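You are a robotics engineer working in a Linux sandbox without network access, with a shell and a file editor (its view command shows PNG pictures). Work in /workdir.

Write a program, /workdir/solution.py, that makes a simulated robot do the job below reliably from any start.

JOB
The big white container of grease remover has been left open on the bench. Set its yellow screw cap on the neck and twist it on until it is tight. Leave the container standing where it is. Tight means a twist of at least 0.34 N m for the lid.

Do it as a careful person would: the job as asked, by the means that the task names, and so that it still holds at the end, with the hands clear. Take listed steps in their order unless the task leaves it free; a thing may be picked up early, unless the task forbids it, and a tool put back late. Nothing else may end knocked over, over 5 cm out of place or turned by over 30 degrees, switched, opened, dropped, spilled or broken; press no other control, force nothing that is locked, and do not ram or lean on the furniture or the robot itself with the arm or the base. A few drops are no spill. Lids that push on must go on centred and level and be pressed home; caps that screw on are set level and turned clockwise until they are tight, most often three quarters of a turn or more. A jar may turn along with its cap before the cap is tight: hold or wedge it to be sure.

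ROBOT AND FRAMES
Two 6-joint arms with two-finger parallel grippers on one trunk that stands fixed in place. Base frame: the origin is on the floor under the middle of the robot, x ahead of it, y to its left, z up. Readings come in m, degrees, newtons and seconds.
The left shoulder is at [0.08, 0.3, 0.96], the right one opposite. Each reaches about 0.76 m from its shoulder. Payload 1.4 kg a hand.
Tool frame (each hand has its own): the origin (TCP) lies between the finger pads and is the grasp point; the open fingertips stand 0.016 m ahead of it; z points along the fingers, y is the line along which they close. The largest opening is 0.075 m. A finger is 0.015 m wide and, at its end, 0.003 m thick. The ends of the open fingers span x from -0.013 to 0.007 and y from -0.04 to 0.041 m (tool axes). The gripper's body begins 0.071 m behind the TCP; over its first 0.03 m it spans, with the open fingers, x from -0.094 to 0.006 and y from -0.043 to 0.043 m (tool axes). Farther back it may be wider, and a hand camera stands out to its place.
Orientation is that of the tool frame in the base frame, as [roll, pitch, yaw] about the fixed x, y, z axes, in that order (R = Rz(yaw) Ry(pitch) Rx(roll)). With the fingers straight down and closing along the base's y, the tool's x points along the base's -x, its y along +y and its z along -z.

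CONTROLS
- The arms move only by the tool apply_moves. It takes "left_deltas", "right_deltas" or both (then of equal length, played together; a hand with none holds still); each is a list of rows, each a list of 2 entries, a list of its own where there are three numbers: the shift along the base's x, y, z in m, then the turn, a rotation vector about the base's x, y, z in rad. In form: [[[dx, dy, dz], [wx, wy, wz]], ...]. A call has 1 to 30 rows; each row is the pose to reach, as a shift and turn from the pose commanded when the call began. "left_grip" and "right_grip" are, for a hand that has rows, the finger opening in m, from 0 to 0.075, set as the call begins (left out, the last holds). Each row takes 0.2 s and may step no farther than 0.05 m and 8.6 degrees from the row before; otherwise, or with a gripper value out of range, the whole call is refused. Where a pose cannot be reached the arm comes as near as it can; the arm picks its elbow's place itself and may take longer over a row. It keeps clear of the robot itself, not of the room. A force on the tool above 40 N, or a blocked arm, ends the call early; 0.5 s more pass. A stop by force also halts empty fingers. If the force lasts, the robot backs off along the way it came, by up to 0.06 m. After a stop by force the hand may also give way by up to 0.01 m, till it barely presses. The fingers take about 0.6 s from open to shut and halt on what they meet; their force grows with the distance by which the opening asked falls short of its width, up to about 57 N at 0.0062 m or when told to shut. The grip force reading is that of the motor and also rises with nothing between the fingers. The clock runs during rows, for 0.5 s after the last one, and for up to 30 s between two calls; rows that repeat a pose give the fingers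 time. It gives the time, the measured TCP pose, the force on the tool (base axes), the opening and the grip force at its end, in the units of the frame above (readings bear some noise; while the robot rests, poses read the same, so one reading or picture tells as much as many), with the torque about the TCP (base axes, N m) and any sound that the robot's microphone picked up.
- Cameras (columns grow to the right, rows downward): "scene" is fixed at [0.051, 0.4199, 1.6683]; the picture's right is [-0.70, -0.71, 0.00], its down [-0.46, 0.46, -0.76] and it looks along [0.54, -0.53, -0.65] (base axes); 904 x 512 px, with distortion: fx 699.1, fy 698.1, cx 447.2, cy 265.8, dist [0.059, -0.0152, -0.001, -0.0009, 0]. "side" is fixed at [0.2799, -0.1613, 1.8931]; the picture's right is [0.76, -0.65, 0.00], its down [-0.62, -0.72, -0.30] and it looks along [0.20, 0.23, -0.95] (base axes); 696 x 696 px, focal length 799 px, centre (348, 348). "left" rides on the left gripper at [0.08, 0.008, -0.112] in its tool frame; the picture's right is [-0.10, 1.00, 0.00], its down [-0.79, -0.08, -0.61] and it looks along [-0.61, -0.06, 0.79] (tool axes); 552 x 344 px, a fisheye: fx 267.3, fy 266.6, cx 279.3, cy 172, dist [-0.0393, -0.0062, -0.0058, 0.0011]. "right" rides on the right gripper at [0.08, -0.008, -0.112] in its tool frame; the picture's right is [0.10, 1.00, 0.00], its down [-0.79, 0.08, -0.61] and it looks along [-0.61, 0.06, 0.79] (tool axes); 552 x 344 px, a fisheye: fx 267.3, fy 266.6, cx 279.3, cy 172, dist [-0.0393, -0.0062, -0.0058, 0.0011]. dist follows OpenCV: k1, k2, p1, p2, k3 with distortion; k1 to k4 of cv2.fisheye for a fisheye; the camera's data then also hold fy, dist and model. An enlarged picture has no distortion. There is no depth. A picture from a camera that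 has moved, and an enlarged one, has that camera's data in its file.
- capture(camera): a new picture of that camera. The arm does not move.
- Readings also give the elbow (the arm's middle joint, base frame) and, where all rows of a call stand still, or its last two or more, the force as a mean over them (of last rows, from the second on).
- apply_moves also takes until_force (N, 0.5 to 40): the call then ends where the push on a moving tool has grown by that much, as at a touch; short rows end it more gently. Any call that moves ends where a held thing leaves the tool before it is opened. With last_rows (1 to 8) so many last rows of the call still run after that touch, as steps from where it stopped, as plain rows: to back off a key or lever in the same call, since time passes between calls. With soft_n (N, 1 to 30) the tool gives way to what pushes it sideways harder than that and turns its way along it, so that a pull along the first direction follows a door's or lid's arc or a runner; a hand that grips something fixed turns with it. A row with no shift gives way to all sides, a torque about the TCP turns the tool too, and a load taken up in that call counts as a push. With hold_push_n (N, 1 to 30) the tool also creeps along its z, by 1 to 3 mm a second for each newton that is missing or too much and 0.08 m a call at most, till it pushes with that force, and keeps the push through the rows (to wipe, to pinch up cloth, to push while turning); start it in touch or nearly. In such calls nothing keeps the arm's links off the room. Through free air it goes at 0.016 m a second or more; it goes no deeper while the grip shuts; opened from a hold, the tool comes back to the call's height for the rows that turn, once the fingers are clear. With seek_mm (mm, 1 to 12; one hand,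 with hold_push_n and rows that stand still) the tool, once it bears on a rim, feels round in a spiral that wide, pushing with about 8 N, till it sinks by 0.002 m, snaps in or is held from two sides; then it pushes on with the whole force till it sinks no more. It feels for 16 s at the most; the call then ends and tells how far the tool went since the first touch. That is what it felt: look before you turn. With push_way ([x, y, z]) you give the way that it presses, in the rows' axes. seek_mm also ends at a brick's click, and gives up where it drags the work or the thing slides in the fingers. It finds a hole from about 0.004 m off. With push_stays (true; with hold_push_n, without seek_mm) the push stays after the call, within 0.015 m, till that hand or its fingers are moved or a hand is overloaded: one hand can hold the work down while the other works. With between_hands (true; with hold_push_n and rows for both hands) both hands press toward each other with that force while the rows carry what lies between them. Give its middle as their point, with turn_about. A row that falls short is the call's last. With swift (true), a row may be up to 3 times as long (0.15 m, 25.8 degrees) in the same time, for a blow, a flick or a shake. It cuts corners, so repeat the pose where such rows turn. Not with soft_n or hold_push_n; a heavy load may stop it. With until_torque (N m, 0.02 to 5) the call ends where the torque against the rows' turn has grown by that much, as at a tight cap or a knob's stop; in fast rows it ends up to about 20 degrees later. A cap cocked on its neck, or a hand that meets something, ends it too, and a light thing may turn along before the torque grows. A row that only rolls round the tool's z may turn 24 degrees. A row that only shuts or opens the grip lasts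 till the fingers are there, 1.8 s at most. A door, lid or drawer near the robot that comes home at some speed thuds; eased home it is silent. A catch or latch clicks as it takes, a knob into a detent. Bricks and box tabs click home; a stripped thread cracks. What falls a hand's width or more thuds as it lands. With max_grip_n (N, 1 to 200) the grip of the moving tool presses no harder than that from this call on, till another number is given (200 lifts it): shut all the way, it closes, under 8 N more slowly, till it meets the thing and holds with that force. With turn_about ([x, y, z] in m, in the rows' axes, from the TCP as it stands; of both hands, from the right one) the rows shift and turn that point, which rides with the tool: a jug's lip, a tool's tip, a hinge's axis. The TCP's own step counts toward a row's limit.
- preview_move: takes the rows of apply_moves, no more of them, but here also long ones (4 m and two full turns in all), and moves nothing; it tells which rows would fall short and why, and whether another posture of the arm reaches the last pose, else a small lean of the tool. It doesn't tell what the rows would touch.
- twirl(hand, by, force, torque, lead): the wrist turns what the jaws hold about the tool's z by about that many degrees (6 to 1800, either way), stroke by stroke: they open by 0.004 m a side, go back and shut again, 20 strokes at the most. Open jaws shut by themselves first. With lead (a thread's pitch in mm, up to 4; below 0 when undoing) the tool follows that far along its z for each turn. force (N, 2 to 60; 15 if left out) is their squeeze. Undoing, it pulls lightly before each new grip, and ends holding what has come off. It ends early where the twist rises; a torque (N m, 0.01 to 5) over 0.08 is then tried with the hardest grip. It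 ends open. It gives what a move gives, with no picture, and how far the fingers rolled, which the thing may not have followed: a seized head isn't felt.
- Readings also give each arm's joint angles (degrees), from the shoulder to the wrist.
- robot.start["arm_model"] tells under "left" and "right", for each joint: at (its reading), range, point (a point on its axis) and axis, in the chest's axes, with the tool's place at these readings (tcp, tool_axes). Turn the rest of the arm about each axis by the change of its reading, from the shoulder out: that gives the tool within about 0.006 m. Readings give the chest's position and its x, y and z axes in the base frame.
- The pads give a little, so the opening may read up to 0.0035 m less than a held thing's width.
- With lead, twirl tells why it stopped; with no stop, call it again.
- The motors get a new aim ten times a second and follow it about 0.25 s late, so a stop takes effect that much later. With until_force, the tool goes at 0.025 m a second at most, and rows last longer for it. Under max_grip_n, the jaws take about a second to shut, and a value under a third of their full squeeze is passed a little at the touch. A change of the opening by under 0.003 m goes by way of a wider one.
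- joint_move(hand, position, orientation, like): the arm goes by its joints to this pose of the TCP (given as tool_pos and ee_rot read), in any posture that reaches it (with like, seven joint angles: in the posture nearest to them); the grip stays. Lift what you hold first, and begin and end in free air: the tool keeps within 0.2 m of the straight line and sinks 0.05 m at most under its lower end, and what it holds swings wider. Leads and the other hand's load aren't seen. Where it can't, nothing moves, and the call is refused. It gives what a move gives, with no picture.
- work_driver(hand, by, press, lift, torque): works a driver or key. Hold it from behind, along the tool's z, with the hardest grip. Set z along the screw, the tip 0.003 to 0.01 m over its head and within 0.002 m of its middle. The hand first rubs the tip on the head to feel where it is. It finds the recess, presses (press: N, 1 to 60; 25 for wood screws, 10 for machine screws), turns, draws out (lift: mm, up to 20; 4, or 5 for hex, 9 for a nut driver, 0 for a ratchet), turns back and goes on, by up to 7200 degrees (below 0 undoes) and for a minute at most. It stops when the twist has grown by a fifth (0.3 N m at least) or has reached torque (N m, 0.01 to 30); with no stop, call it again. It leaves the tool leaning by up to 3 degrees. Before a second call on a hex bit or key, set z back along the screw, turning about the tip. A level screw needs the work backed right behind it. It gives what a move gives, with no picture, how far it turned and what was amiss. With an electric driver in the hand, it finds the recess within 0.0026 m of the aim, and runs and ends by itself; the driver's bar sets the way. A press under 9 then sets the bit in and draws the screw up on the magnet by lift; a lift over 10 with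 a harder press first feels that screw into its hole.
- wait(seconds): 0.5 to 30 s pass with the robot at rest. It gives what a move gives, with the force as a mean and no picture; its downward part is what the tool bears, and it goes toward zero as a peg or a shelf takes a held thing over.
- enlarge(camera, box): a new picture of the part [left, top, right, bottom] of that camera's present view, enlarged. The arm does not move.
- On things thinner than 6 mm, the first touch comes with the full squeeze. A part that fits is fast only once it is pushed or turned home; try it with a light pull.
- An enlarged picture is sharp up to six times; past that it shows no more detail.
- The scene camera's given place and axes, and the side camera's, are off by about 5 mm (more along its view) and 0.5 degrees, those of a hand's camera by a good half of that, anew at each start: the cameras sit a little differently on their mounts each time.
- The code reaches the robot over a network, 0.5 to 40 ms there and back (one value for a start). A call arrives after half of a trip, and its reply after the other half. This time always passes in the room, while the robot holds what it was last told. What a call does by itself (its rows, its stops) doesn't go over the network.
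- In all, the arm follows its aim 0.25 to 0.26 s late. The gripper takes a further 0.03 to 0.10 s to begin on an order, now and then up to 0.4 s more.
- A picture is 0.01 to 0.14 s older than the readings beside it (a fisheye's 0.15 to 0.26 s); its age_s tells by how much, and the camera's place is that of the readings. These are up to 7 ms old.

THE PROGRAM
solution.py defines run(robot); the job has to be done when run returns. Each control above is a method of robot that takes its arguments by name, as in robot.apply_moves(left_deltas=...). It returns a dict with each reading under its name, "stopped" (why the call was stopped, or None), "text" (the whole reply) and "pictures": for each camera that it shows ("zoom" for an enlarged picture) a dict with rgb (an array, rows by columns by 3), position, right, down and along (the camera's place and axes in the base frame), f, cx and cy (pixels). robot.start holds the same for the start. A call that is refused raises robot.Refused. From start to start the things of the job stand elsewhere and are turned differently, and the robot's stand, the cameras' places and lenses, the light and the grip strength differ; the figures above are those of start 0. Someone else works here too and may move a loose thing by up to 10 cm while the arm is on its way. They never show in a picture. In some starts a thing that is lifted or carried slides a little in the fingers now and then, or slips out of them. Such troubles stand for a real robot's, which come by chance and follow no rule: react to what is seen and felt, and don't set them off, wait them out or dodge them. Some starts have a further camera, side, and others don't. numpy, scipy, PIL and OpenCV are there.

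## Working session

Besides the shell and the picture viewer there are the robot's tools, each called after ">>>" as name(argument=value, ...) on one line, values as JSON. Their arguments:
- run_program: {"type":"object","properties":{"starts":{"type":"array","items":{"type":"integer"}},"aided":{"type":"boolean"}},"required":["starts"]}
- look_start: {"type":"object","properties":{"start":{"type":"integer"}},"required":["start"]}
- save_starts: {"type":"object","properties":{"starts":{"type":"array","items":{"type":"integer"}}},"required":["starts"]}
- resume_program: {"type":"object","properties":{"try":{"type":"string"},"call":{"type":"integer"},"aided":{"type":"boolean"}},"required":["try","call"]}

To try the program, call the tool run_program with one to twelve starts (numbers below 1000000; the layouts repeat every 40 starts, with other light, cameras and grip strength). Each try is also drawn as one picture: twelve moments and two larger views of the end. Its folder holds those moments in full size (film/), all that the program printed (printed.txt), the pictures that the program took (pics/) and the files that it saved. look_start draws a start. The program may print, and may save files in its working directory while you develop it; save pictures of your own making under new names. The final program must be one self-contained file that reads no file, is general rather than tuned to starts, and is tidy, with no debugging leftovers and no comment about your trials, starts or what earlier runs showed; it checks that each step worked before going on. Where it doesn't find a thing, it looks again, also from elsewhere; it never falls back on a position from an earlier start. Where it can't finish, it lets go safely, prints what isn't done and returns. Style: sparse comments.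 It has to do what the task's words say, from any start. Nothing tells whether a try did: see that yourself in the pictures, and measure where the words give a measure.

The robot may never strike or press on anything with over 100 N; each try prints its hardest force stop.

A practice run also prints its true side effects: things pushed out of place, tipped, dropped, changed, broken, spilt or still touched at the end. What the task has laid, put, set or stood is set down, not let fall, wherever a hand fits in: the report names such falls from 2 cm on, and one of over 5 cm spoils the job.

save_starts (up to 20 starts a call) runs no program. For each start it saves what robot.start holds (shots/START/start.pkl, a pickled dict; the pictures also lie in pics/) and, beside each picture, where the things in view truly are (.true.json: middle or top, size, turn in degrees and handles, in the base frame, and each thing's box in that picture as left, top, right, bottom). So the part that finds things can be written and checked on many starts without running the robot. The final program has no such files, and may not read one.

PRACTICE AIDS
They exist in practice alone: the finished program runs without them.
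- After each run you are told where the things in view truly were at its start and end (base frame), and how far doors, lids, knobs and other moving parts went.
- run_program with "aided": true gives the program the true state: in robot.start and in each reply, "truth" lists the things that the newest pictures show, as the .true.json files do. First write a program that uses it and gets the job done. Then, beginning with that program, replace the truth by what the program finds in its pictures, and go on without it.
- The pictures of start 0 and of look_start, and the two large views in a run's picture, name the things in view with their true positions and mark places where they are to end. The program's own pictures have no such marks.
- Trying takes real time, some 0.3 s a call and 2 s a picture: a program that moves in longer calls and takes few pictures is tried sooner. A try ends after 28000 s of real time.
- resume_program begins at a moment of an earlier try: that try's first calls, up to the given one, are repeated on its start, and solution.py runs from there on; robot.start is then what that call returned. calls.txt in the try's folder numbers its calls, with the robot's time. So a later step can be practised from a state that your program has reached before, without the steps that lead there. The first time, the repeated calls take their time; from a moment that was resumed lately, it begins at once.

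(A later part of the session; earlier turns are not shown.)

```bash
cd /workdir; ls; ls src dev; wc -l src/*; cat src/10_base.py src/20_view.py src/30_neck.py
```

```text
dev
pics
runs
shots
solution.py
src
start0
dev:
V.py
capfit0.py
common.py
e1.py
e10.py
e2.py
e3.py
e4.py
e5.py
e6.py
e7.py
e8.py
e9.py
kin.py
m14.py
m_a.png
m_b.png
m_side.png
mont.py
obs0.py
summ.py
t1.py
t2.py
t3.py
t4.py
t5.py
t6.py
t7.py
t8.py
t9.py
v.png
xarm.py
xhand.py
xlib.py

src:
10_base.py
20_view.py
30_neck.py
35_jug.py
40_cap.py
50_arm.py
60_room.py
70_plan.py
   92 src/10_base.py
   76 src/20_view.py
   74 src/30_neck.py
   72 src/35_jug.py
  119 src/40_cap.py
  186 src/50_arm.py
   65 src/60_room.py
  114 src/70_plan.py
  798 total
"""Screw the yellow cap onto the grease remover container.

The neck is too high and far for a grip from above, so the cap is held from the side. The hand
camera then hangs below the fingers, which is why the cap is first set down near the bench's edge.
The free hand's camera watches the neck while the cap is seated; it is then turned stroke by stroke.
"""
import cv2
import numpy as np
from scipy.ndimage import map_coordinates, maximum_filter
from scipy.optimize import least_squares
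from scipy.spatial import ConvexHull
from scipy.spatial.transform import Rotation

UP = np.array([0.0, 0.0, 1.0])
BENCH_Z = 0.80
MOUTH_Z = BENCH_Z + 0.271
NECK_RADIUS = 0.021
CAP_RADIUS = 0.024
CAP_HEIGHT = 0.022
CAP_ON_BENCH = BENCH_Z + CAP_HEIGHT / 2
CAP_ON_THREAD = 0.023  # the cap's middle above the mouth where it first meets the thread
CAP_SEATED = 0.007  # and where it has slid down over it
WIDE_OPEN = 0.075
GRIP_FORCE = 45
TIGHT = 0.34


class Trouble(Exception):
    """The job cannot go on."""


class Setback(Exception):
    """A step went wrong; it is worth looking again and starting over."""


def norm(v):
    return np.linalg.norm(v, axis=-1)


def unit(v):
    return v / (norm(v)[..., None] + 1e-12)


def rot(vector):
    return Rotation.from_rotvec(vector).as_matrix()


def rotvec(matrix):
    return Rotation.from_matrix(matrix.reshape(-1, 3, 3)).as_rotvec().reshape(matrix.shape[:-1])


def turn_between(a, b):
    axis = np.cross(a, b)
    return rot(unit(axis) * np.arctan2(norm(axis), a @ b))


def angle_between(a, b):
    return np.degrees(np.arctan2(norm(np.cross(a, b)), a @ b))


def heading(degrees):
    angle = np.radians(degrees)
    return np.stack([np.cos(angle), np.sin(angle), np.zeros_like(angle)], -1)


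def bearing(vector):
    return np.degrees(np.arctan2(vector[..., 1], vector[..., 0]))


def tool_axes(yaw, pitch):
    """Fingers along the heading yaw, dipped by pitch, closing level, camera below."""
    yaw, dip = np.broadcast_arrays(yaw, np.radians(pitch))
    z = heading(yaw) * np.cos(dip)[..., None] - UP * np.sin(dip)[..., None]
    y = heading(yaw + 90)
    return np.stack([np.cross(y, z), y, z], -1)


def grid(*values):
    return [column.ravel() for column in np.meshgrid(*values, indexing="ij")]


def circle(axis, count):
    u = unit(np.cross(axis, [0.0, 1.0, 0.0] if abs(axis[1]) < 0.9 else [1.0, 0.0, 0.0]))
    a = np.linspace(0, 2 * np.pi, count, endpoint=False)[:, None]
    return np.cos(a) * u + np.sin(a) * np.cross(axis, u)


def tipped(axis, lean):
    """The axis leant by two small angles."""
    return unit(axis + lean @ circle(axis, 4)[:2])


class View:
    """A picture and the camera that took it."""

    def __init__(self, picture, on_hand=False):
        self.rgb = np.asarray(picture["rgb"])
        self.pos = np.array(picture["position"], float)
        self.axes = Rotation.from_matrix(np.column_stack([picture[k] for k in ("right", "down", "along")])).as_matrix()
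        self.focal = np.array([picture["f"], picture.get("fy", picture["f"])], float)
        self.centre = np.array([picture["cx"], picture["cy"]], float)
        self.dist = picture.get("dist")
        self.fisheye = picture.get("model") == "fisheye"
        self.size = np.array(self.rgb.shape[1::-1])
        self.angle_sd = 3.0 if on_hand else 0.5
        self.edge_maps, self.patches = {}, None

    def project(self, points):
        d = (np.asarray(points) - self.pos) @ self.axes
        k = self.dist
        if self.fisheye:
            t = np.arctan2(norm(d[..., :2]), d[..., 2])[..., None]
            t = np.minimum(t, 1.4)
            xy = unit(d[..., :2]) * t * (1 + k[0] * t**2 + k[1] * t**4 + k[2] * t**6 + k[3] * t**8)
        else:
            xy = d[..., :2] / np.maximum(d[..., 2:], 1e-3)
            if k is not None:
                r = np.minimum((xy**2).sum(-1, keepdims=True), 2.0)
                skew = np.array([k[3], k[2]])
                xy = xy * (1 + k[0] * r + k[1] * r**2 + k[4] * r**3 + 2 * (xy @ skew)[..., None]) + r * skew
        return self.centre + self.focal * xy

    def rays(self, pixels):
        xy = (np.asarray(pixels, float) - self.centre) / self.focal
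        if self.dist is not None:
            undistort = cv2.fisheye.undistortPoints if self.fisheye else cv2.undistortPoints
            xy = undistort(xy.reshape(-1, 1, 2), np.eye(3), np.array(self.dist, float)).reshape(xy.shape)
        return unit(np.concatenate([xy, np.ones_like(xy[..., :1])], -1) @ self.axes.T)

    def on_level(self, pixels, z):
        ray = self.rays(pixels)
        return self.pos + ray * (z - self.pos[2]) / np.minimum(ray[..., 2:], -1e-3)

    def inside(self, pixels, margin=0):
        return ((pixels >= margin) & (pixels <= self.size - 1 - margin)).all(-1)

    def pixel_size(self, point):
        uv = self.project(point + 0.001 * circle(unit(point - self.pos), 4))
        return 0.004 / max(norm(uv[:2] - uv[2:]).sum(), 0.4)

    def grey(self, blur):
        return cv2.GaussianBlur(self.rgb.mean(2, dtype=np.float32), (0, 0), blur)

    def edges(self, blur):
        """The way that brightness rises at each pixel, of a length near 1 at any clear edge."""
        if blur not in self.edge_maps:
            slope = np.dstack(np.gradient(np.log(self.grey(blur) + 25))[::-1])
            self.edge_maps[blur] = slope / (norm(slope)[..., None] + 0.03 / blur)
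        return self.edge_maps[blur]


def nearest(image, pixels):
    at = np.clip(np.rint(pixels), 0, np.array(image.shape[1::-1]) - 1).astype(int)
    return image[at[..., 1], at[..., 0]]


def sample(image, pixels):
    return map_coordinates(image, [pixels[..., 1], pixels[..., 0]], order=1, mode="nearest")


def peak_offsets(response, steps):
    """Centre of the highest peak in each row, and its height."""
    top = response.max(1, keepdims=True)
    near = np.abs(steps - steps[response.argmax(1)][:, None]) <= 3
    weight = np.maximum(response - 0.5 * top, 0) * near + 1e-12
    return (weight * steps).sum(1) / weight.sum(1), top[:, 0]


def wall_depth(view, centre):
    """How far down the neck's flaring inner wall shows from this view."""
    return np.interp(unit(view.pos - centre)[..., 2], [0.55, 0.92], [0.0132, 0.0095])


def neck_outline(view, centre, axis, wall, count=120):
    """Pixels and outward normals of the rim and of the inner wall's lower edge, for one centre or
    many; which of them show, and which have the dark mouth on their inner side."""
    ring = circle(axis, count)
    sight = unit(view.pos - centre)
    near = unit(np.cross(axis, np.cross(sight, axis))) @ ring.T
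    wall = np.asarray(wall)[..., None]
    pixels, normals = [], []
    for middle in (centre, centre - wall * axis):
        uv = view.project(middle[..., None, :] + NECK_RADIUS * ring)
        normal = unit(np.roll(uv, -1, -2) - np.roll(uv, 1, -2))[..., ::-1] * [-1, 1]
        pixels.append(uv)
        normals.append(normal)
    rise = np.clip(sight @ axis, 0.1, 1)[..., None]
    hidden = np.minimum(0.9, 0.15 + wall * np.sqrt(1 - rise**2) / rise / (2 * NECK_RADIUS))
    every = np.ones(near.shape, bool)
    return (np.concatenate(pixels, -2), np.concatenate(normals, -2),
            np.concatenate([every, near < -hidden], -1), np.concatenate([near > 0.1, every], -1))


def neck_likeness(view, centres, blur):
    uv, normals, seen, dark = neck_outline(view, centres, UP, wall_depth(view, centres), 28)
    along = (nearest(view.edges(blur), uv) * normals).sum(-1) * view.inside(uv)
    return (np.where(dark, along, 0.5 * np.abs(along)) * seen).sum(-1) / seen.sum(-1)


def fit_neck(view, guess, reach, free_tilt=False):
    """Middle and axis of the neck's mouth as this view has them, and the share of its outline found."""
    pixel = view.pixel_size(guess)
    sight = unit(guess - view.pos)
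    blur = max(1.0, 0.0009 / pixel)
    span = np.arange(-reach, reach, 0.9 * blur * pixel)
    starts = guess + np.stack(np.meshgrid(span, span), -1).reshape(-1, 2) @ circle(sight, 4)[:2]
    start = starts[neck_likeness(view, starts, blur).argmax()]
    grey = np.log(view.grey(1.0) + 25)
    wall = wall_depth(view, start)
    spread = np.r_[[np.radians(5.0 if free_tilt else 0.05)] * 2, 0.001, 0.03]
    x = np.zeros(6)

    def outline(y):
        return neck_outline(view, start + y[:3], tipped(UP, y[3:5]), wall + y[5])

    for window in (0.003, 0.002, 0.0012, 0.0008):
        uv, normals, seen, dark = outline(x)
        steps = np.arange(-1, 1.001, 0.05) * max(window / pixel, 2.5)
        slope = np.gradient(sample(grey, uv[:, None] + steps[:, None] * normals[:, None]), steps, axis=1)
        offset, strength = peak_offsets(np.where(dark[:, None], slope, np.abs(slope)), steps)
        found = uv + offset[:, None] * normals
        weight = seen * view.inside(uv) * np.clip(strength / 0.02, 0, 1)

        def misfit(y):
            return ((found - outline(y)[0]) * normals).sum(1) * pixel / 0.0002

        x = least_squares(lambda y: np.r_[misfit(y) * weight, np.r_[y[3:], y[:3] @ sight] / spread], x, max_nfev=15,
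                          x_scale=[0.001] * 3 + [0.03] * 2 + [0.001], loss=data_loss(len(uv))).x
    good = (np.abs(misfit(x)) < max(2.0, pixel / 0.0003)) & (weight > 0.3)
    return start + x[:3], tipped(UP, x[3:5]), good[seen].mean()


def data_loss(count):
    """A soft L1 loss on the first residuals and a square one on the priors after them."""
    def loss(z):
        root = np.sqrt(1 + z[:count])
        rho = np.array([z, np.ones_like(z), np.zeros_like(z)])
        rho[:, :count] = 2 * (root - 1), 1 / root, -0.5 / root**3
        return rho
    return loss
```

```bash
cd /workdir; cat src/35_jug.py src/40_cap.py
```

```text
def rounded_level(z, back, front, half_width, corner):
    ring = circle(UP, 24)
    side = np.sign(ring.round(6) + 1e-9)
    x = np.where(side[:, 0] > 0, front - corner, back + corner)
    return np.column_stack([x, side[:, 1] * (half_width - corner), np.full(24, z - MOUTH_Z + BENCH_Z)]) + corner * ring


JUG_PARTS = [
    np.vstack([rounded_level(0.004, -0.089, 0.089, 0.061, 0.022), rounded_level(0.122, -0.091, 0.091, 0.063, 0.024)]),
    np.vstack([rounded_level(0.1, -0.091, 0.035, 0.063, 0.024), rounded_level(0.207, -0.088, 0.035, 0.061, 0.022),
               rounded_level(0.232, -0.06, 0.03, 0.052, 0.012), rounded_level(0.254, -0.024, 0.024, 0.024, 0.024)]),
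    np.vstack([rounded_level(0.12, 0.068, 0.09, 0.011, 0.01), rounded_level(0.218, 0.066, 0.088, 0.011, 0.01),
               rounded_level(0.243, 0.02, 0.066, 0.011, 0.01)]),
    np.vstack([rounded_level(z, -0.021, 0.021, 0.021, 0.021) for z in (0.25, 0.271)]),
]


def jug_outline(view, mouth, yaw):
    """Pixels and outward normals along the container's silhouette, its handle at the heading yaw."""
    turn = rot(UP * np.radians(yaw))
    hulls = [cv2.convexHull(view.project(mouth + part @ turn.T).astype(np.float32))[:, 0] for part in JUG_PARTS]
    sides = [np.roll(hull, -1, 0) - hull for hull in hulls]
    outward = [unit(side)[:, ::-1] * [1, -1] for side in sides]
    pixels, normals = [], []
    for hull, side, normal in zip(hulls, sides, outward):
        run = np.r_[0, np.cumsum(norm(side))]
        at = np.arange(0, run[-1], 0.005 / view.pixel_size(mouth))
        k = np.searchsorted(run, at, "right") - 1
        pixels.append(hull[k] + unit(side[k]) * (at - run[k])[:, None])
        normals.append(normal[k])
    pixels, normals = np.vstack(pixels), np.vstack(normals)
    depth = np.array([(pixels @ normal.T - (hull * normal).sum(1)).max(1) for hull, normal in zip(hulls, outward)])
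    shown = depth.min(0) > -1.0
    return pixels[shown], normals[shown]


def silhouette_likeness(view, mouth, yaw):
    uv, normals = jug_outline(view, mouth, yaw)
    pixel = view.pixel_size(mouth)
    across = uv[:, None] + np.linspace(-0.004, 0.004, 5)[:, None] / pixel * normals[:, None]
    fall = -(nearest(view.edges(1.2), across) * normals[:, None]).sum(-1)
    return ((np.maximum(fall, -0.4 * fall) ** 2).max(1) * view.inside(uv)).mean()


def pale_shoulder(view, mouth):
    """Share of the surface round the neck that is as pale as the container."""
    toward = unit((view.pos - mouth) * [1, 1, 0])
    ring = circle(UP, 36)
    ring = ring[ring @ toward > -0.2]
    points = mouth + np.vstack([0.028 * ring - 0.018 * UP, 0.04 * ring - 0.028 * UP])
    colours = nearest(view.rgb, view.project(points)).astype(float)
    return np.mean((colours.min(1) > 1.05 * np.median(view.rgb[::8, ::8])) & (np.ptp(colours, axis=1) < 0.25 * colours.max(1)))


def jug_sightings(view, low, high):
    """Places in a box of the bench where this view may show the container:
    (score, mouth, likeness at each of YAWS), the best first."""
    grid = np.stack(np.meshgrid(np.arange(low[0], high[0], 0.0025), np.arange(low[1], high[1], 0.0025), MOUTH_Z), -1)[:, :, 0]
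    blur = round(max(1.0, 0.0014 / view.pixel_size(grid.mean((0, 1)))), 1)
    likeness = np.array([neck_likeness(view, row, blur) for row in grid])
    peaks = (likeness == maximum_filter(likeness, 9)) & (likeness > 0.15)
    ranked = sorted(((like * pale_shoulder(view, mouth), *mouth) for like, mouth in zip(likeness[peaks], grid[peaks])), reverse=True)
    sightings = []
    for like, *mouth in ranked[:4]:
        by_yaw = np.array([silhouette_likeness(view, np.array(mouth), yaw) for yaw in YAWS])
        sightings.append((np.sqrt(like * by_yaw.max()), np.array(mouth), by_yaw))
    return sorted(sightings, key=lambda sighting: -sighting[0])


YAWS = np.arange(0, 360, 6)


CAP_PROFILE = np.array([[0.0212, 0.011], [0.0222, 0.0107], [0.0229, 0.0100], [0.0232, 0.009],
                        [0.0240, -0.0105], [0.0236, -0.011]])
BEARINGS = circle(UP, 144)[:, :2]


def yellow_patches(view):
    """Labels of the patches of the cap's hue, their middles, their strongly yellow areas (px),
    and a picture of the yellow's strength."""
    if view.patches is None:
        image = cv2.GaussianBlur(view.rgb.astype(np.float32), (0, 0), 0.9)
        thin = image[::6, ::6].reshape(-1, 3)
        plain = thin[(np.ptp(thin, axis=1) < 0.3 * thin.max(1)) & (thin.min(1) > 40) & (thin.max(1) < 245)]
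        if len(plain) > 50:
            image /= np.median(plain / plain.mean(1, keepdims=True), 0)
        r, g, b = np.moveaxis(image, -1, 0)
        yellow = (np.minimum(r, 1.7 * g - 0.7 * b) - b - 2 * np.maximum(g - r, 0)) / (r + 12)
        count, labels, _, middles = cv2.connectedComponentsWithStats((yellow > 0.2).astype(np.uint8))
        view.patches = labels, middles, np.bincount(labels[yellow > 0.36], minlength=count), r - b
    return view.patches


def cap_outline(view, centre, reach):
    """Edge pixels and outward normals of the yellow patch near a point, or None."""
    labels, middles, areas, colour = yellow_patches(view)
    pixel = view.pixel_size(centre)
    apart = norm(middles - view.project(centre)) * pixel
    worth = areas * (areas * pixel**2 > 1.5e-4) * (apart < reach + CAP_RADIUS) / (1 + (apart / (reach + 0.01))**2)
    if worth.max() <= 0:
        return None
    patch = labels == worth.argmax()
    patch &= colour > 0.3 * np.percentile(colour[patch], 70)
    contours = cv2.findContours(patch.astype(np.uint8), cv2.RETR_EXTERNAL, cv2.CHAIN_APPROX_NONE)[0]
    edge = max(contours, key=len)[:, 0].astype(float)
    gap = max(2, len(edge) // 90)
    normals = unit(np.roll(edge, -gap, 0) - np.roll(edge, gap, 0))[:, ::-1] * [-1, 1]
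    keep = np.flatnonzero(view.inside(edge, 3))[::max(1, len(edge) // 240)]
    if len(keep) < 20:
        return None
    edge, normals = edge[keep], normals[keep]
    steps = np.arange(-3.5, 3.51, 0.25)
    slope = -np.gradient(sample(colour, edge[:, None] + steps[:, None] * normals[:, None]), axis=1)
    return edge + peak_offsets(slope, steps)[0][:, None] * normals, normals


def outside_cap(view, edge, centre, axis):
    """How far (m) each pixel lies outside the cap's silhouette, and the silhouette's normal there."""
    ring = circle(axis, 64)
    hull = view.project(centre + CAP_PROFILE[:, None, :1] * ring + CAP_PROFILE[:, None, 1:] * axis).reshape(-1, 2)
    beyond = edge @ BEARINGS.T - (hull @ BEARINGS.T).max(0)
    return beyond.max(1) * view.pixel_size(centre), BEARINGS[beyond.argmax(1)]


class CapFit:
    """The cap's pose that explains its outline in one or more views. Edges that lie inside the
    silhouette are taken for things in front of the cap."""

    def __init__(self, views, centre, axis=UP, reach=0.02, tilt_sd=10.0, height_sd=0.03):
        shots = [(view, cap_outline(view, centre, reach)) for view in views]
        shots = [(view, *outline) for view, outline in shots if outline]
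        self.centre, self.axis, self.share, self.error, self.ok = centre, axis, 0.0, np.full(5, np.inf), False
        if not shots:
            return
        prior = 1 / np.array([0.03, 0.03, height_sd, np.radians(tilt_sd), np.radians(tilt_sd)])
        x = np.zeros(5)

        def gaps(y):
            return [outside_cap(view, edge, centre + y[:3], tipped(axis, y[3:])) for view, edge, _ in shots]

        for tolerance in (0.012, 0.005, 0.002, 0.001, 0.0006, 0.0004, 0.0004):
            weights, shares, spills = [], [], []
            for (gap, normal), (view, _, seen) in zip(gaps(x), shots):
                scale = max(tolerance, 0.8 * view.pixel_size(centre))
                facing = (normal * seen).sum(1) > (0.9 if tolerance < 0.003 else 0.0)
                trust = np.where(gap > 0, 1 / (1 + gap / scale), facing / (1 + (gap / scale)**2)**2)
                weights.append(np.sqrt(trust) * 0.3 / scale)
                hits = normal[facing & (np.abs(gap) < 1.3 * scale)]
                shares.append(len(np.unique(np.arctan2(hits[:, 1], hits[:, 0]) // np.radians(15))) / 24)
                spills.append(np.mean(gap > max(0.0015, 2.5 * scale)))
            result = least_squares(lambda y: np.concatenate([g[0] * w for g, w in zip(gaps(y), weights)] + [y * prior]),
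                                   x, x_scale=[0.001] * 3 + [0.03] * 2, max_nfev=6)
            x = result.x
        self.centre, self.axis, self.share = centre + x[:3], tipped(axis, x[3:]), max(shares)
        self.error = np.sqrt(np.diag(np.linalg.inv(result.jac.T @ result.jac)))
        self.ok = self.share > 0.35 and max(spills) < 0.12


def cap_sightings(view, low, high):
    """Fits of a cap on the bench to the yellow patches within a box of it, the best first."""
    _, middles, areas, _ = yellow_patches(view)
    fits = []
    for middle, area in zip(middles[areas > 20], areas[areas > 20]):
        place = view.on_level(middle, CAP_ON_BENCH)
        if (low < place[:2]).all() and (place[:2] < high).all() and 3e-4 < area * view.pixel_size(place)**2 < 4.5e-3:
            fits.append(CapFit([view], place, reach=0.005, tilt_sd=view.angle_sd,
                               height_sd=np.radians(view.angle_sd) * norm(place - view.pos)))
    return sorted((fit for fit in fits if fit.ok), key=lambda fit: -fit.share)


def bench_edge(view):
    """The x of the bench's front edge, its innermost long straight line, and the length (m) seen of it."""
    xs, ys = np.arange(0.3, 0.74, 0.002), np.arange(-0.4, 0.4, 0.004)
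    grey = np.log(view.grey(0.8) + 25)
    lines = []
    for slant in np.radians(np.arange(-3, 3.01, 0.1) * view.angle_sd):
        x, y = np.meshgrid(xs, ys, indexing="ij")
        uv = view.project(np.dstack([x + slant * y, y, np.full_like(x, BENCH_Z)]))
        rise = np.gradient(sample(grey, uv), axis=0)
        calm = np.roll(maximum_filter(np.abs(rise), (11, 1)), -10, 0) < np.maximum(0.02, 0.15 * np.abs(rise))
        lines.append((np.clip(np.abs(rise) / 0.02 - 0.6, 0, 1) * calm * view.inside(uv, 2)).sum(1) * 0.004)
        lines[-1] = np.vstack([lines[-1], (np.abs(rise) * calm * view.inside(uv, 2)).sum(1)])
    length, strength = np.max(lines, 0)
    inner = np.flatnonzero(length > 0.6 * length.max())
    if not len(inner):
        return 0.0, 0.0
    first = max(0, inner[-1] - 4)
    best = first + strength[first:inner[-1] + 1].argmax()
    return xs[best], length[first:inner[-1] + 1].max()
```

```bash
cd /workdir; cat src/50_arm.py src/60_room.py src/70_plan.py
```

```text
class Body:
    """The robot and its latest readings."""

    def __init__(self, robot):
        self.robot, self.readings = robot, robot.start
        self.fixed = [name for name in ("side", "scene") if name in robot.start["pictures"]]
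        self.latest = {}
        self.still = True

    def move(self, **arguments):
        self.readings, self.still = self.robot.apply_moves(**arguments), False
        self.dev(arguments)  # DEV
        return self.readings

    def pause(self):
        self.readings, self.still = self.robot.wait(seconds=0.5), True
        self.dev()  # DEV

    def look(self, camera):
        if not self.still and camera not in self.fixed:
            self.pause()
        self.latest[camera] = View(self.robot.capture(camera=camera)["pictures"][camera], camera not in self.fixed)
        return self.latest[camera]

    def zoom(self, camera, point, radius):
        """An enlarged picture round a point, for a camera that has not moved since its last look."""
        view = self.latest[camera]
        middle = view.project(point)
        if not view.inside(middle, 10):
            return None
        if not self.still:
            self.pause()
        half = max(radius / view.pixel_size(point), 24)
        box = np.r_[np.maximum(middle - half, 0), np.minimum(middle + half, view.size)]
        reply = self.robot.enlarge(camera=camera, box=[int(side) for side in box])
        return View(reply["pictures"]["zoom"], camera not in self.fixed)


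JOINTS = [0, 1, 3, 4, 5, 6]
# Balls (x, y, z, radius in the tool frame) round the open fingers, the camera and the gripper's body.
FINGER_BALLS = [[x, y * side, z, r] for side in (1, -1)
                for x, y, z, r in ([-0.003, 0.036, 0.008, 0.008], [-0.008, 0.036, -0.015, 0.011], [-0.018, 0.034, -0.045, 0.016])]
CAMERA_BALLS = [[0.085, 0, -0.118, 0.018], [0.055, 0, -0.118, 0.008], [0.03, 0, -0.118, 0.008]]
PALM_BALLS = [[x, y, -0.09, 0.022] for x in (-0.018, -0.072) for y in (-0.026, 0.026)] + [[-0.043, 0, -0.135, 0.042]]
HAND_BALLS = np.array(FINGER_BALLS + CAMERA_BALLS + PALM_BALLS)
BALL_RADII = np.r_[HAND_BALLS[:, 3], [0.045] * 9]
BEHIND_FINGERS = np.arange(len(BALL_RADII)) >= len(FINGER_BALLS)


class Arm:
    """One arm's kinematics, and moves that allow for the friction in its soft joints."""

    def __init__(self, body, side):
        start = body.robot.start
        model = start["arm_model"][side]
        chest, frame = np.array(start["chest position"]), np.array(start["chest axes"])
        self.body, self.side = body, side
        self.zero = np.radians(model["at"])[JOINTS]
        self.range = np.radians(model["range"])[JOINTS]
        self.limits = self.range + np.radians([3, -3])
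        self.limits[2, 0] = np.radians(21)
        self.points = np.array(model["point"])[JOINTS] @ frame + chest
        self.axes = unit(np.array(model["axis"])[JOINTS] @ frame)
        self.tcp = np.array(model["tcp"]) @ frame + chest
        self.tool = Rotation.from_matrix((np.array(model["tool_axes"]) @ frame).T).as_matrix()
        self.rest = self.aim = self.posture()
        self.bias = np.radians([0, 0.1, 0.08, 0.03, 0, 0])
        place, axes = self.pose()
        camera = View(start["pictures"][side])
        self.lens, self.lens_axes = (camera.pos - place) @ axes, axes.T @ camera.axes

    def reading(self, name):
        return np.array(self.body.readings[f"{self.side}_{name}"], float)

    def pose(self):
        return self.reading("tool_pos"), Rotation.from_euler("xyz", self.reading("ee_rot"), degrees=True).as_matrix()

    def posture(self):
        return self.solve(*self.pose(), np.radians(self.reading("joint angles"))[JOINTS], self.range)[0]

    def holds_cap(self):
        return abs(self.reading("grip_width") - 2 * CAP_RADIUS + 0.002) < 0.005 and self.reading("gripper_force") > 8

    def facing(self, point):
        return bearing(point - self.points[0])

    def forward(self, q):
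        """TCP, tool axes, joint points and joint axes, for one posture or many."""
        turn, shift = np.eye(3) + np.zeros(q.shape[:-1] + (1, 1)), 0.0
        points, axes = [], []
        for point, axis, angle in zip(self.points, self.axes, np.moveaxis(q - self.zero, -1, 0)):
            points.append(turn @ point + shift)
            axes.append(turn @ axis)
            cross, angle = np.cross(np.eye(3), axis), np.asarray(angle)[..., None, None]
            turn = turn @ (np.eye(3) + np.sin(angle) * cross + (1 - np.cos(angle)) * (cross @ cross))
            shift = points[-1] - turn @ point
        return turn @ self.tcp + shift, turn @ self.tool, np.stack(points, -2), np.stack(axes, -2)

    def solve(self, place, axes, seed=np.radians([0, 40, 75, 0, 90, 0]), limits=None):
        """Postures for tool poses, and whether each is reached."""
        low, high = (self.limits if limits is None else limits).T
        q = seed + np.zeros(np.broadcast_shapes(place.shape[:-1], axes.shape[:-2]) + (1,))
        for _ in range(30):
            tcp, tool, points, ways = self.forward(q)
            miss = np.concatenate([place - tcp, 0.2 * rotvec(axes @ np.swapaxes(tool, -1, -2))], -1)
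            if norm(miss).max() < 2e-5:
                break
            rates = np.concatenate([np.cross(ways, tcp[..., None, :] - points), 0.2 * ways], -1)
            step = np.linalg.solve(rates @ np.swapaxes(rates, -1, -2) + 1e-5 * np.eye(6), rates @ miss[..., None])[..., 0]
            q = np.clip(q + step * 0.35 / np.maximum(np.abs(step).max(-1, keepdims=True), 0.35), low, high)
        return q, norm(miss) < 0.001

    def balls(self, q):
        tcp, tool, points, _ = self.forward(q)
        hand = tcp[..., None, :] + HAND_BALLS[:, :3] @ np.swapaxes(tool, -1, -2)
        chain = points[..., [1, 2, 2, 2, 2, 3, 4, 4, 1], :], points[..., [2, 3, 3, 3, 3, 4, 5, 5, 2], :]
        share = np.array([0.75, 0, 0.25, 0.5, 0.75, 0, 0, 0.7, 0.4])[:, None]
        return np.concatenate([hand, chain[0] * (1 - share) + chain[1] * share], -2)

    def slack(self, q):
        lever = norm((self.forward(q)[0] - self.points[1])[:2])
        return np.radians([0.17, 0.15 + 1.03 * lever, 0.46, 0.28, 0.26, 0.26])

    def send(self, aims, **options):
        rows, last = [], self.aim
        for aim in aims:
            places, axes = self.forward(np.array([last, aim]))[:2]
            count = int(max(norm(places[1] - places[0]) / 0.042, norm(rotvec(axes[1] @ axes[0].T)) / np.radians(7.8))) + 1
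            rows += list(np.linspace(last, aim, count + 1)[1:])
            last = aim
        for first in range(0, len(rows), 30):
            part = rows[first:first + 30]
            places, axes = self.forward(np.array([self.aim] + part))[:2]
            deltas = np.stack([places[1:] - places[0], rotvec(axes[1:] @ axes[0].T)], 1)
            reply = self.body.move(**{f"{self.side}_deltas": deltas.tolist()}, **options)
            self.aim = part[-1]
            if reply["stopped"]:
                self.aim = self.posture()
                raise Setback(reply["stopped"])

    def follow(self, path):
        """Lead the joints through these postures, aiming past each by the slack that friction leaves."""
        last, aim, aims = self.posture(), self.aim, []
        for q in path:
            slack = self.slack(q)
            way = np.clip((q - last) / np.radians(0.12), -1, 1)
            aim = q - self.bias + slack * way + (1 - np.abs(way)) * np.clip(aim + self.bias - q, -slack, slack)
            aims.append(aim)
            last = q
        self.send(aims)

    def swing(self, path):
        """A long move through free air; where it ends tells how the joints hang."""
        self.follow(path)
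        self.bias = self.bias + 0.6 * (self.posture() - path[-1])

    def line(self, poses, step=0.02, turn=5.0):
        """Postures along straight lines from here through the poses, and whether all are reached."""
        place, axes = self.pose()
        places, turns = [], []
        for goal, goal_axes in poses:
            spin = rotvec(goal_axes @ axes.T)
            count = int(max(norm(goal - place) / step, np.degrees(norm(spin)) / turn)) + 1
            shares = np.linspace(0, 1, count + 1)[1:, None]
            places.append(place + shares * (goal - place))
            turns.append(rot(shares * spin) @ axes)
            place, axes = goal, goal_axes
        path, reached = self.solve(np.vstack(places), np.vstack(turns), self.posture())
        return path, reached.all()

    def glide(self, *poses, step=0.02, turn=5.0, settle=0):
        path, reached = self.line(poses, step, turn)
        if not reached:
            raise Setback(f"a pose is out of the {self.side} arm's reach")
        self.follow(path)
        for _ in range(settle):
            if norm(self.pose()[0] - poses[-1][0]) > 0.002:
                self.follow(path[-1:])

    def open(self):
        self.send([self.aim], **{f"{self.side}_grip": WIDE_OPEN})

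    def shut(self):
        self.send([self.aim], **{f"{self.side}_grip": 0.0}, max_grip_n=GRIP_FORCE)


JUG_FACES = [ConvexHull(part).equations for part in
             JUG_PARTS[:3] + [np.vstack([rounded_level(z, -0.022, 0.022, 0.022, 0.022) for z in (0.25, 0.285)])]]


def corner_gap(*outside):
    outside = np.stack(outside, -1)
    return norm(np.maximum(outside, 0)) + np.minimum(outside.max(-1), 0)


class Room:
    """Where the bench's edge, the container and the cap were last seen."""

    def __init__(self):
        self.edge, self.mouth, self.yaw, self.cap = 0.44, None, 0.0, None

    def bench_gap(self, balls, radii=BALL_RADII):
        """Free space from the bench, its drawer's handle, the gear to its sides and the robot's trunk."""
        x, y, z = np.moveaxis(balls - BENCH_Z * UP, -1, 0)
        ahead = self.edge - x
        return np.min([corner_gap(ahead, z), corner_gap(ahead - 0.033, z + 0.087),
                       corner_gap(ahead + 0.08, 0.4 - np.abs(y), z - 0.14), corner_gap(x - 0.1, np.abs(y) - 0.16)], 0) - radii

    def jug_gap(self, balls, radii=BALL_RADII):
        if self.mouth is None:
            return (corner_gap(self.edge - balls[..., 0], balls[..., 2] - MOUTH_Z - 0.02) - radii).min(-1)
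        local = (balls - self.mouth) @ rot(UP * np.radians(self.yaw))
        gaps = corner_gap(norm(local[..., :2]) - 0.105, local[..., 2] - 0.015)
        close = gaps < 0.1
        gaps[close] = np.min([(local[close] @ faces[:, :3].T + faces[:, 3]).max(-1) for faces in JUG_FACES], 0)
        return (gaps - radii).min(-1)

    def gap(self, balls, others):
        return np.min([self.bench_gap(balls).min(-1), self.jug_gap(balls), arm_gap(balls, others)], 0)


def arm_gap(balls, others):
    """Free space between postures' balls and those of the other arm in one posture or several."""
    others = others.reshape(-1, 3)
    apart = np.sqrt(np.maximum((balls**2).sum(-1)[..., None] + (others**2).sum(-1) - 2 * balls @ others.T, 0))
    return (apart - BALL_RADII[:, None] - np.resize(BALL_RADII, len(others))).min((-1, -2)) - 0.01


def joint_line(arm, start, goal):
    places = arm.forward(np.array([start, goal]))[0]
    count = int(max(np.abs(goal - start).max() / np.radians(5), norm(places[1] - places[0]) / 0.03)) + 2
    return np.linspace(start, goal, count + 1)[1:]


def free_route(room, arm, goal, others):
    """Postures from here to a goal that keep clear of everything, by way of one more if need be."""
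    start = arm.posture()
    ends = room.gap(arm.balls(np.array([start, goal])), others)
    rng = np.random.default_rng(0)
    drawn_back = (start + goal) / 2 + np.radians([0, -25, 20, 0, 0, 0])
    vias = np.clip(drawn_back + rng.normal(size=(250, 6)) * np.radians([20, 20, 22, 25, 20, 15]), *arm.limits.T)
    vias = vias[np.argsort(norm(vias - start) + norm(vias - goal))]
    for margin in (0.04, 0.02):
        for via in [(start + goal) / 2, *vias]:
            path = np.vstack([joint_line(arm, start, via), joint_line(arm, via, goal)])
            leeway = np.minimum(ends[0] + 0.03 * norm(path - start), ends[1] + 0.03 * norm(path - goal)) - 0.004
            if (room.gap(arm.balls(path), others) > np.minimum(margin, leeway)).all():
                return path
    raise Setback(f"the {arm.side} arm finds no free way")


CAP_AHEAD = 0.002  # of the TCP, when gripped
BACK_FROM_EDGE = 0.056


def grip_pose(centre, yaw, pitch, back=0.0, up=0.0):
    """The tool's pose for a cap at this centre, drawn back and raised from it."""
    lift = np.where(np.asarray(pitch) > 20, 0.005, 0.0)[..., None]
    return centre - (back + CAP_AHEAD) * heading(yaw) + (up + lift) * UP, tool_axes(yaw, pitch)


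def viewing_pose(centre, yaw, pitch, near=False):
    """A pose from which the hand's own camera sees the cap on the bench ahead of the fingers."""
    pitch = np.maximum(pitch, np.minimum(pitch + 15, 28))
    return grip_pose(centre, yaw, pitch, *((0.02, 0.035) if near else (0.05, 0.07)))


def grip_merit(room, arm, centre, yaw, pitch):
    """How much room the hand has to grip a cap on the bench in each of these ways; -inf for too little."""
    poses = [grip_pose(centre, yaw, pitch), grip_pose(centre, yaw, pitch, back=-0.006),
             grip_pose(centre, yaw, pitch, 0.02, 0.05), viewing_pose(centre, yaw, pitch)]
    q, reached = arm.solve(*map(np.stack, zip(*poses)))
    balls = arm.balls(q)
    jug = room.jug_gap(balls).min(0)
    bench = room.bench_gap(balls[[0, 2, 3]])[..., BEHIND_FINGERS].min((0, -1))
    level = np.broadcast_to(pitch, jug.shape) < 20
    bench = np.where(level, room.bench_gap(balls[0])[..., len(FINGER_BALLS):len(FINGER_BALLS) + 3].min(-1) - 0.012, bench)
    bend = np.degrees(q[0, :, 2] - arm.limits[2, 0])
    merit = (2 * np.minimum(jug, 0.035) + 2 * np.minimum(bench, 0.014) + 0.0006 * np.minimum(bend, 20)
             - 0.0002 * np.abs(yaw - arm.facing(centre)))
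    return np.where(reached.all(0) & (jug > 0.004) & (bench > np.where(level, 0.0, -0.012)), merit, -np.inf)


def best_grips(room, arm, centres, pitches):
    """For each centre the merit, yaw and pitch of the best grip."""
    index, swivel, pitch = grid(np.arange(len(centres)), np.arange(-48, 49, 8), pitches)
    yaw = arm.facing(centres[index]) + swivel
    merit = grip_merit(room, arm, centres[index], yaw, pitch).reshape(len(centres), -1)
    best = merit.argmax(1) + merit.shape[1] * np.arange(len(centres))
    return merit.max(1), yaw[best], pitch[best]


def edge_spots(room):
    ys = np.arange(-0.33, 0.26, 0.03)
    spots = np.column_stack([np.full(len(ys), room.edge + BACK_FROM_EDGE), ys, np.full(len(ys), CAP_ON_BENCH)])
    return spots[room.jug_gap(spots[:, None] + 0.01 * UP, CAP_RADIUS) > 0.025]


def widest_stroke(room, arm, centre, pitch, spare):
    """The first and last yaw of the widest clockwise stroke on a cap at this centre."""
    facing = arm.facing(centre)
    yaws = facing + np.arange(-30, 30.1, 2.5)
    q, reached = arm.solve(*grip_pose(centre + spare * heading(facing), yaws, pitch))
    good = np.r_[False, reached, False]
    runs = np.flatnonzero(good[1:] != good[:-1]).reshape(-1, 2)
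    if not len(runs):
        return facing, facing
    first, end = runs[np.argmax(runs[:, 1] - runs[:, 0])]
    return yaws[end - 1], yaws[first]


def capping_pitches(room, arm):
    """The pitches at which this arm can seat and turn the cap, the best first, and its widest stroke."""
    facing = arm.facing(room.mouth)
    width = max(np.subtract(*widest_stroke(room, arm, room.mouth + CAP_SEATED * UP, pitch, 0.006)) for pitch in (1, 8))
    pitches = np.array([8, 5, 11, 2, 14])
    ranked = []
    for spare, extra in ((0.012, 5), (0.005, 2), (0.0, 0)):
        hover = room.mouth + spare * heading(facing) + (CAP_ON_THREAD + 0.02) * UP
        ranked += [pitch for pitch in pitches[arm.solve(*grip_pose(hover, facing, pitches + extra))[1]] if pitch not in ranked]
    return ranked, width


def level_route(room, arm, start, goal, others):
    """Postures that carry the held cap from one pose to another, level and over the bench."""
    (a, a_axes), (b, b_axes) = start, goal
    x, y, z = grid(np.arange(room.edge + 0.05, 0.78, 0.035), np.arange(-0.35, 0.36, 0.035), [max(a[2], b[2])])
    vias = np.vstack([(a + b) / 2, np.column_stack([x, y, z])])
    cost = norm(vias - a) + norm(vias - b) + (vias[:, 2] > 1.0) * np.maximum(room.edge + 0.13 - vias[:, 0], 0)
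    swivels = [bearing(axes[:, 1]) - 90 - arm.facing(place) for place, axes in (start, goal)]
    pitches = [np.degrees(np.arctan2(-axes[2, 2], -axes[2, 0])) for axes in (a_axes, b_axes)]
    ends = room.jug_gap(arm.balls(arm.solve(np.array([a, b]), np.array([a_axes, b_axes]))[0]))
    for margin in (0.03, 0.012):
        for via in vias[np.argsort(cost)][:50]:
            places = np.vstack([np.linspace(u, v, int(norm(v - u) / 0.022) + 2)[1:] for u, v in ((a, via), (via, b))])
            share = np.linspace(0, 1, len(places) + 1)[1:]
            axes = tool_axes(arm.facing(places) + np.interp(share, [0, 1], swivels), np.interp(share, [0, 1], pitches))
            path, reached = arm.solve(places, axes)
            balls = arm.balls(path)
            leeway = np.minimum(ends[0] + 0.1 * norm(places - a), ends[1] + 0.1 * norm(places - b)) - 0.005
            if (reached.all() and (room.jug_gap(balls) > np.minimum(margin, leeway)).all()
                    and room.bench_gap(balls).min() > 0.004 and arm_gap(balls, others).min() > 0):
                return path
    raise Setback(f"the {arm.side} arm finds no way to carry the cap")


def watching_postures(room, arm, yaw, others, eyes):
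    """Postures from which this arm's camera sees the neck from beside the other hand, the best first."""
    round_by, rise, distance, roll = grid([60, 80, 100, 120], [26, 34, 42], [0.27, 0.33, 0.4], np.arange(0, 360, 24))
    outward = heading(yaw + 180 + (round_by if arm.side == "right" else -round_by))
    sight = -(outward * np.cos(np.radians(rise))[:, None] + UP * np.sin(np.radians(rise))[:, None])
    level = unit(np.cross(sight, UP))
    sight_axes = rot(sight * np.radians(roll)[:, None]) @ np.stack([level, np.cross(sight, level), sight], -1)
    axes = sight_axes @ rot([np.radians(-17), 0, 0]) @ arm.lens_axes.T
    places = room.mouth + 0.02 * UP - sight * distance[:, None] - axes @ arm.lens
    q, reached = arm.solve(places, axes)
    q, cost = q[reached], (np.abs(round_by - 100) / 25 + np.abs(rise - 34) / 12 + distance / 0.1)[reached]
    balls = arm.balls(q)
    cost += norm(q - arm.rest) / 2 + 30 * np.maximum(0.07 - room.gap(balls, others), 0)
    for eye in eyes:
        cost += 2.0 * ((norm(np.cross(balls - room.mouth, unit(eye - room.mouth))) - BALL_RADII).min(-1) < 0.04)
    free = room.gap(balls, others) > 0.025
    return q[free][np.argsort(cost[free])]
```

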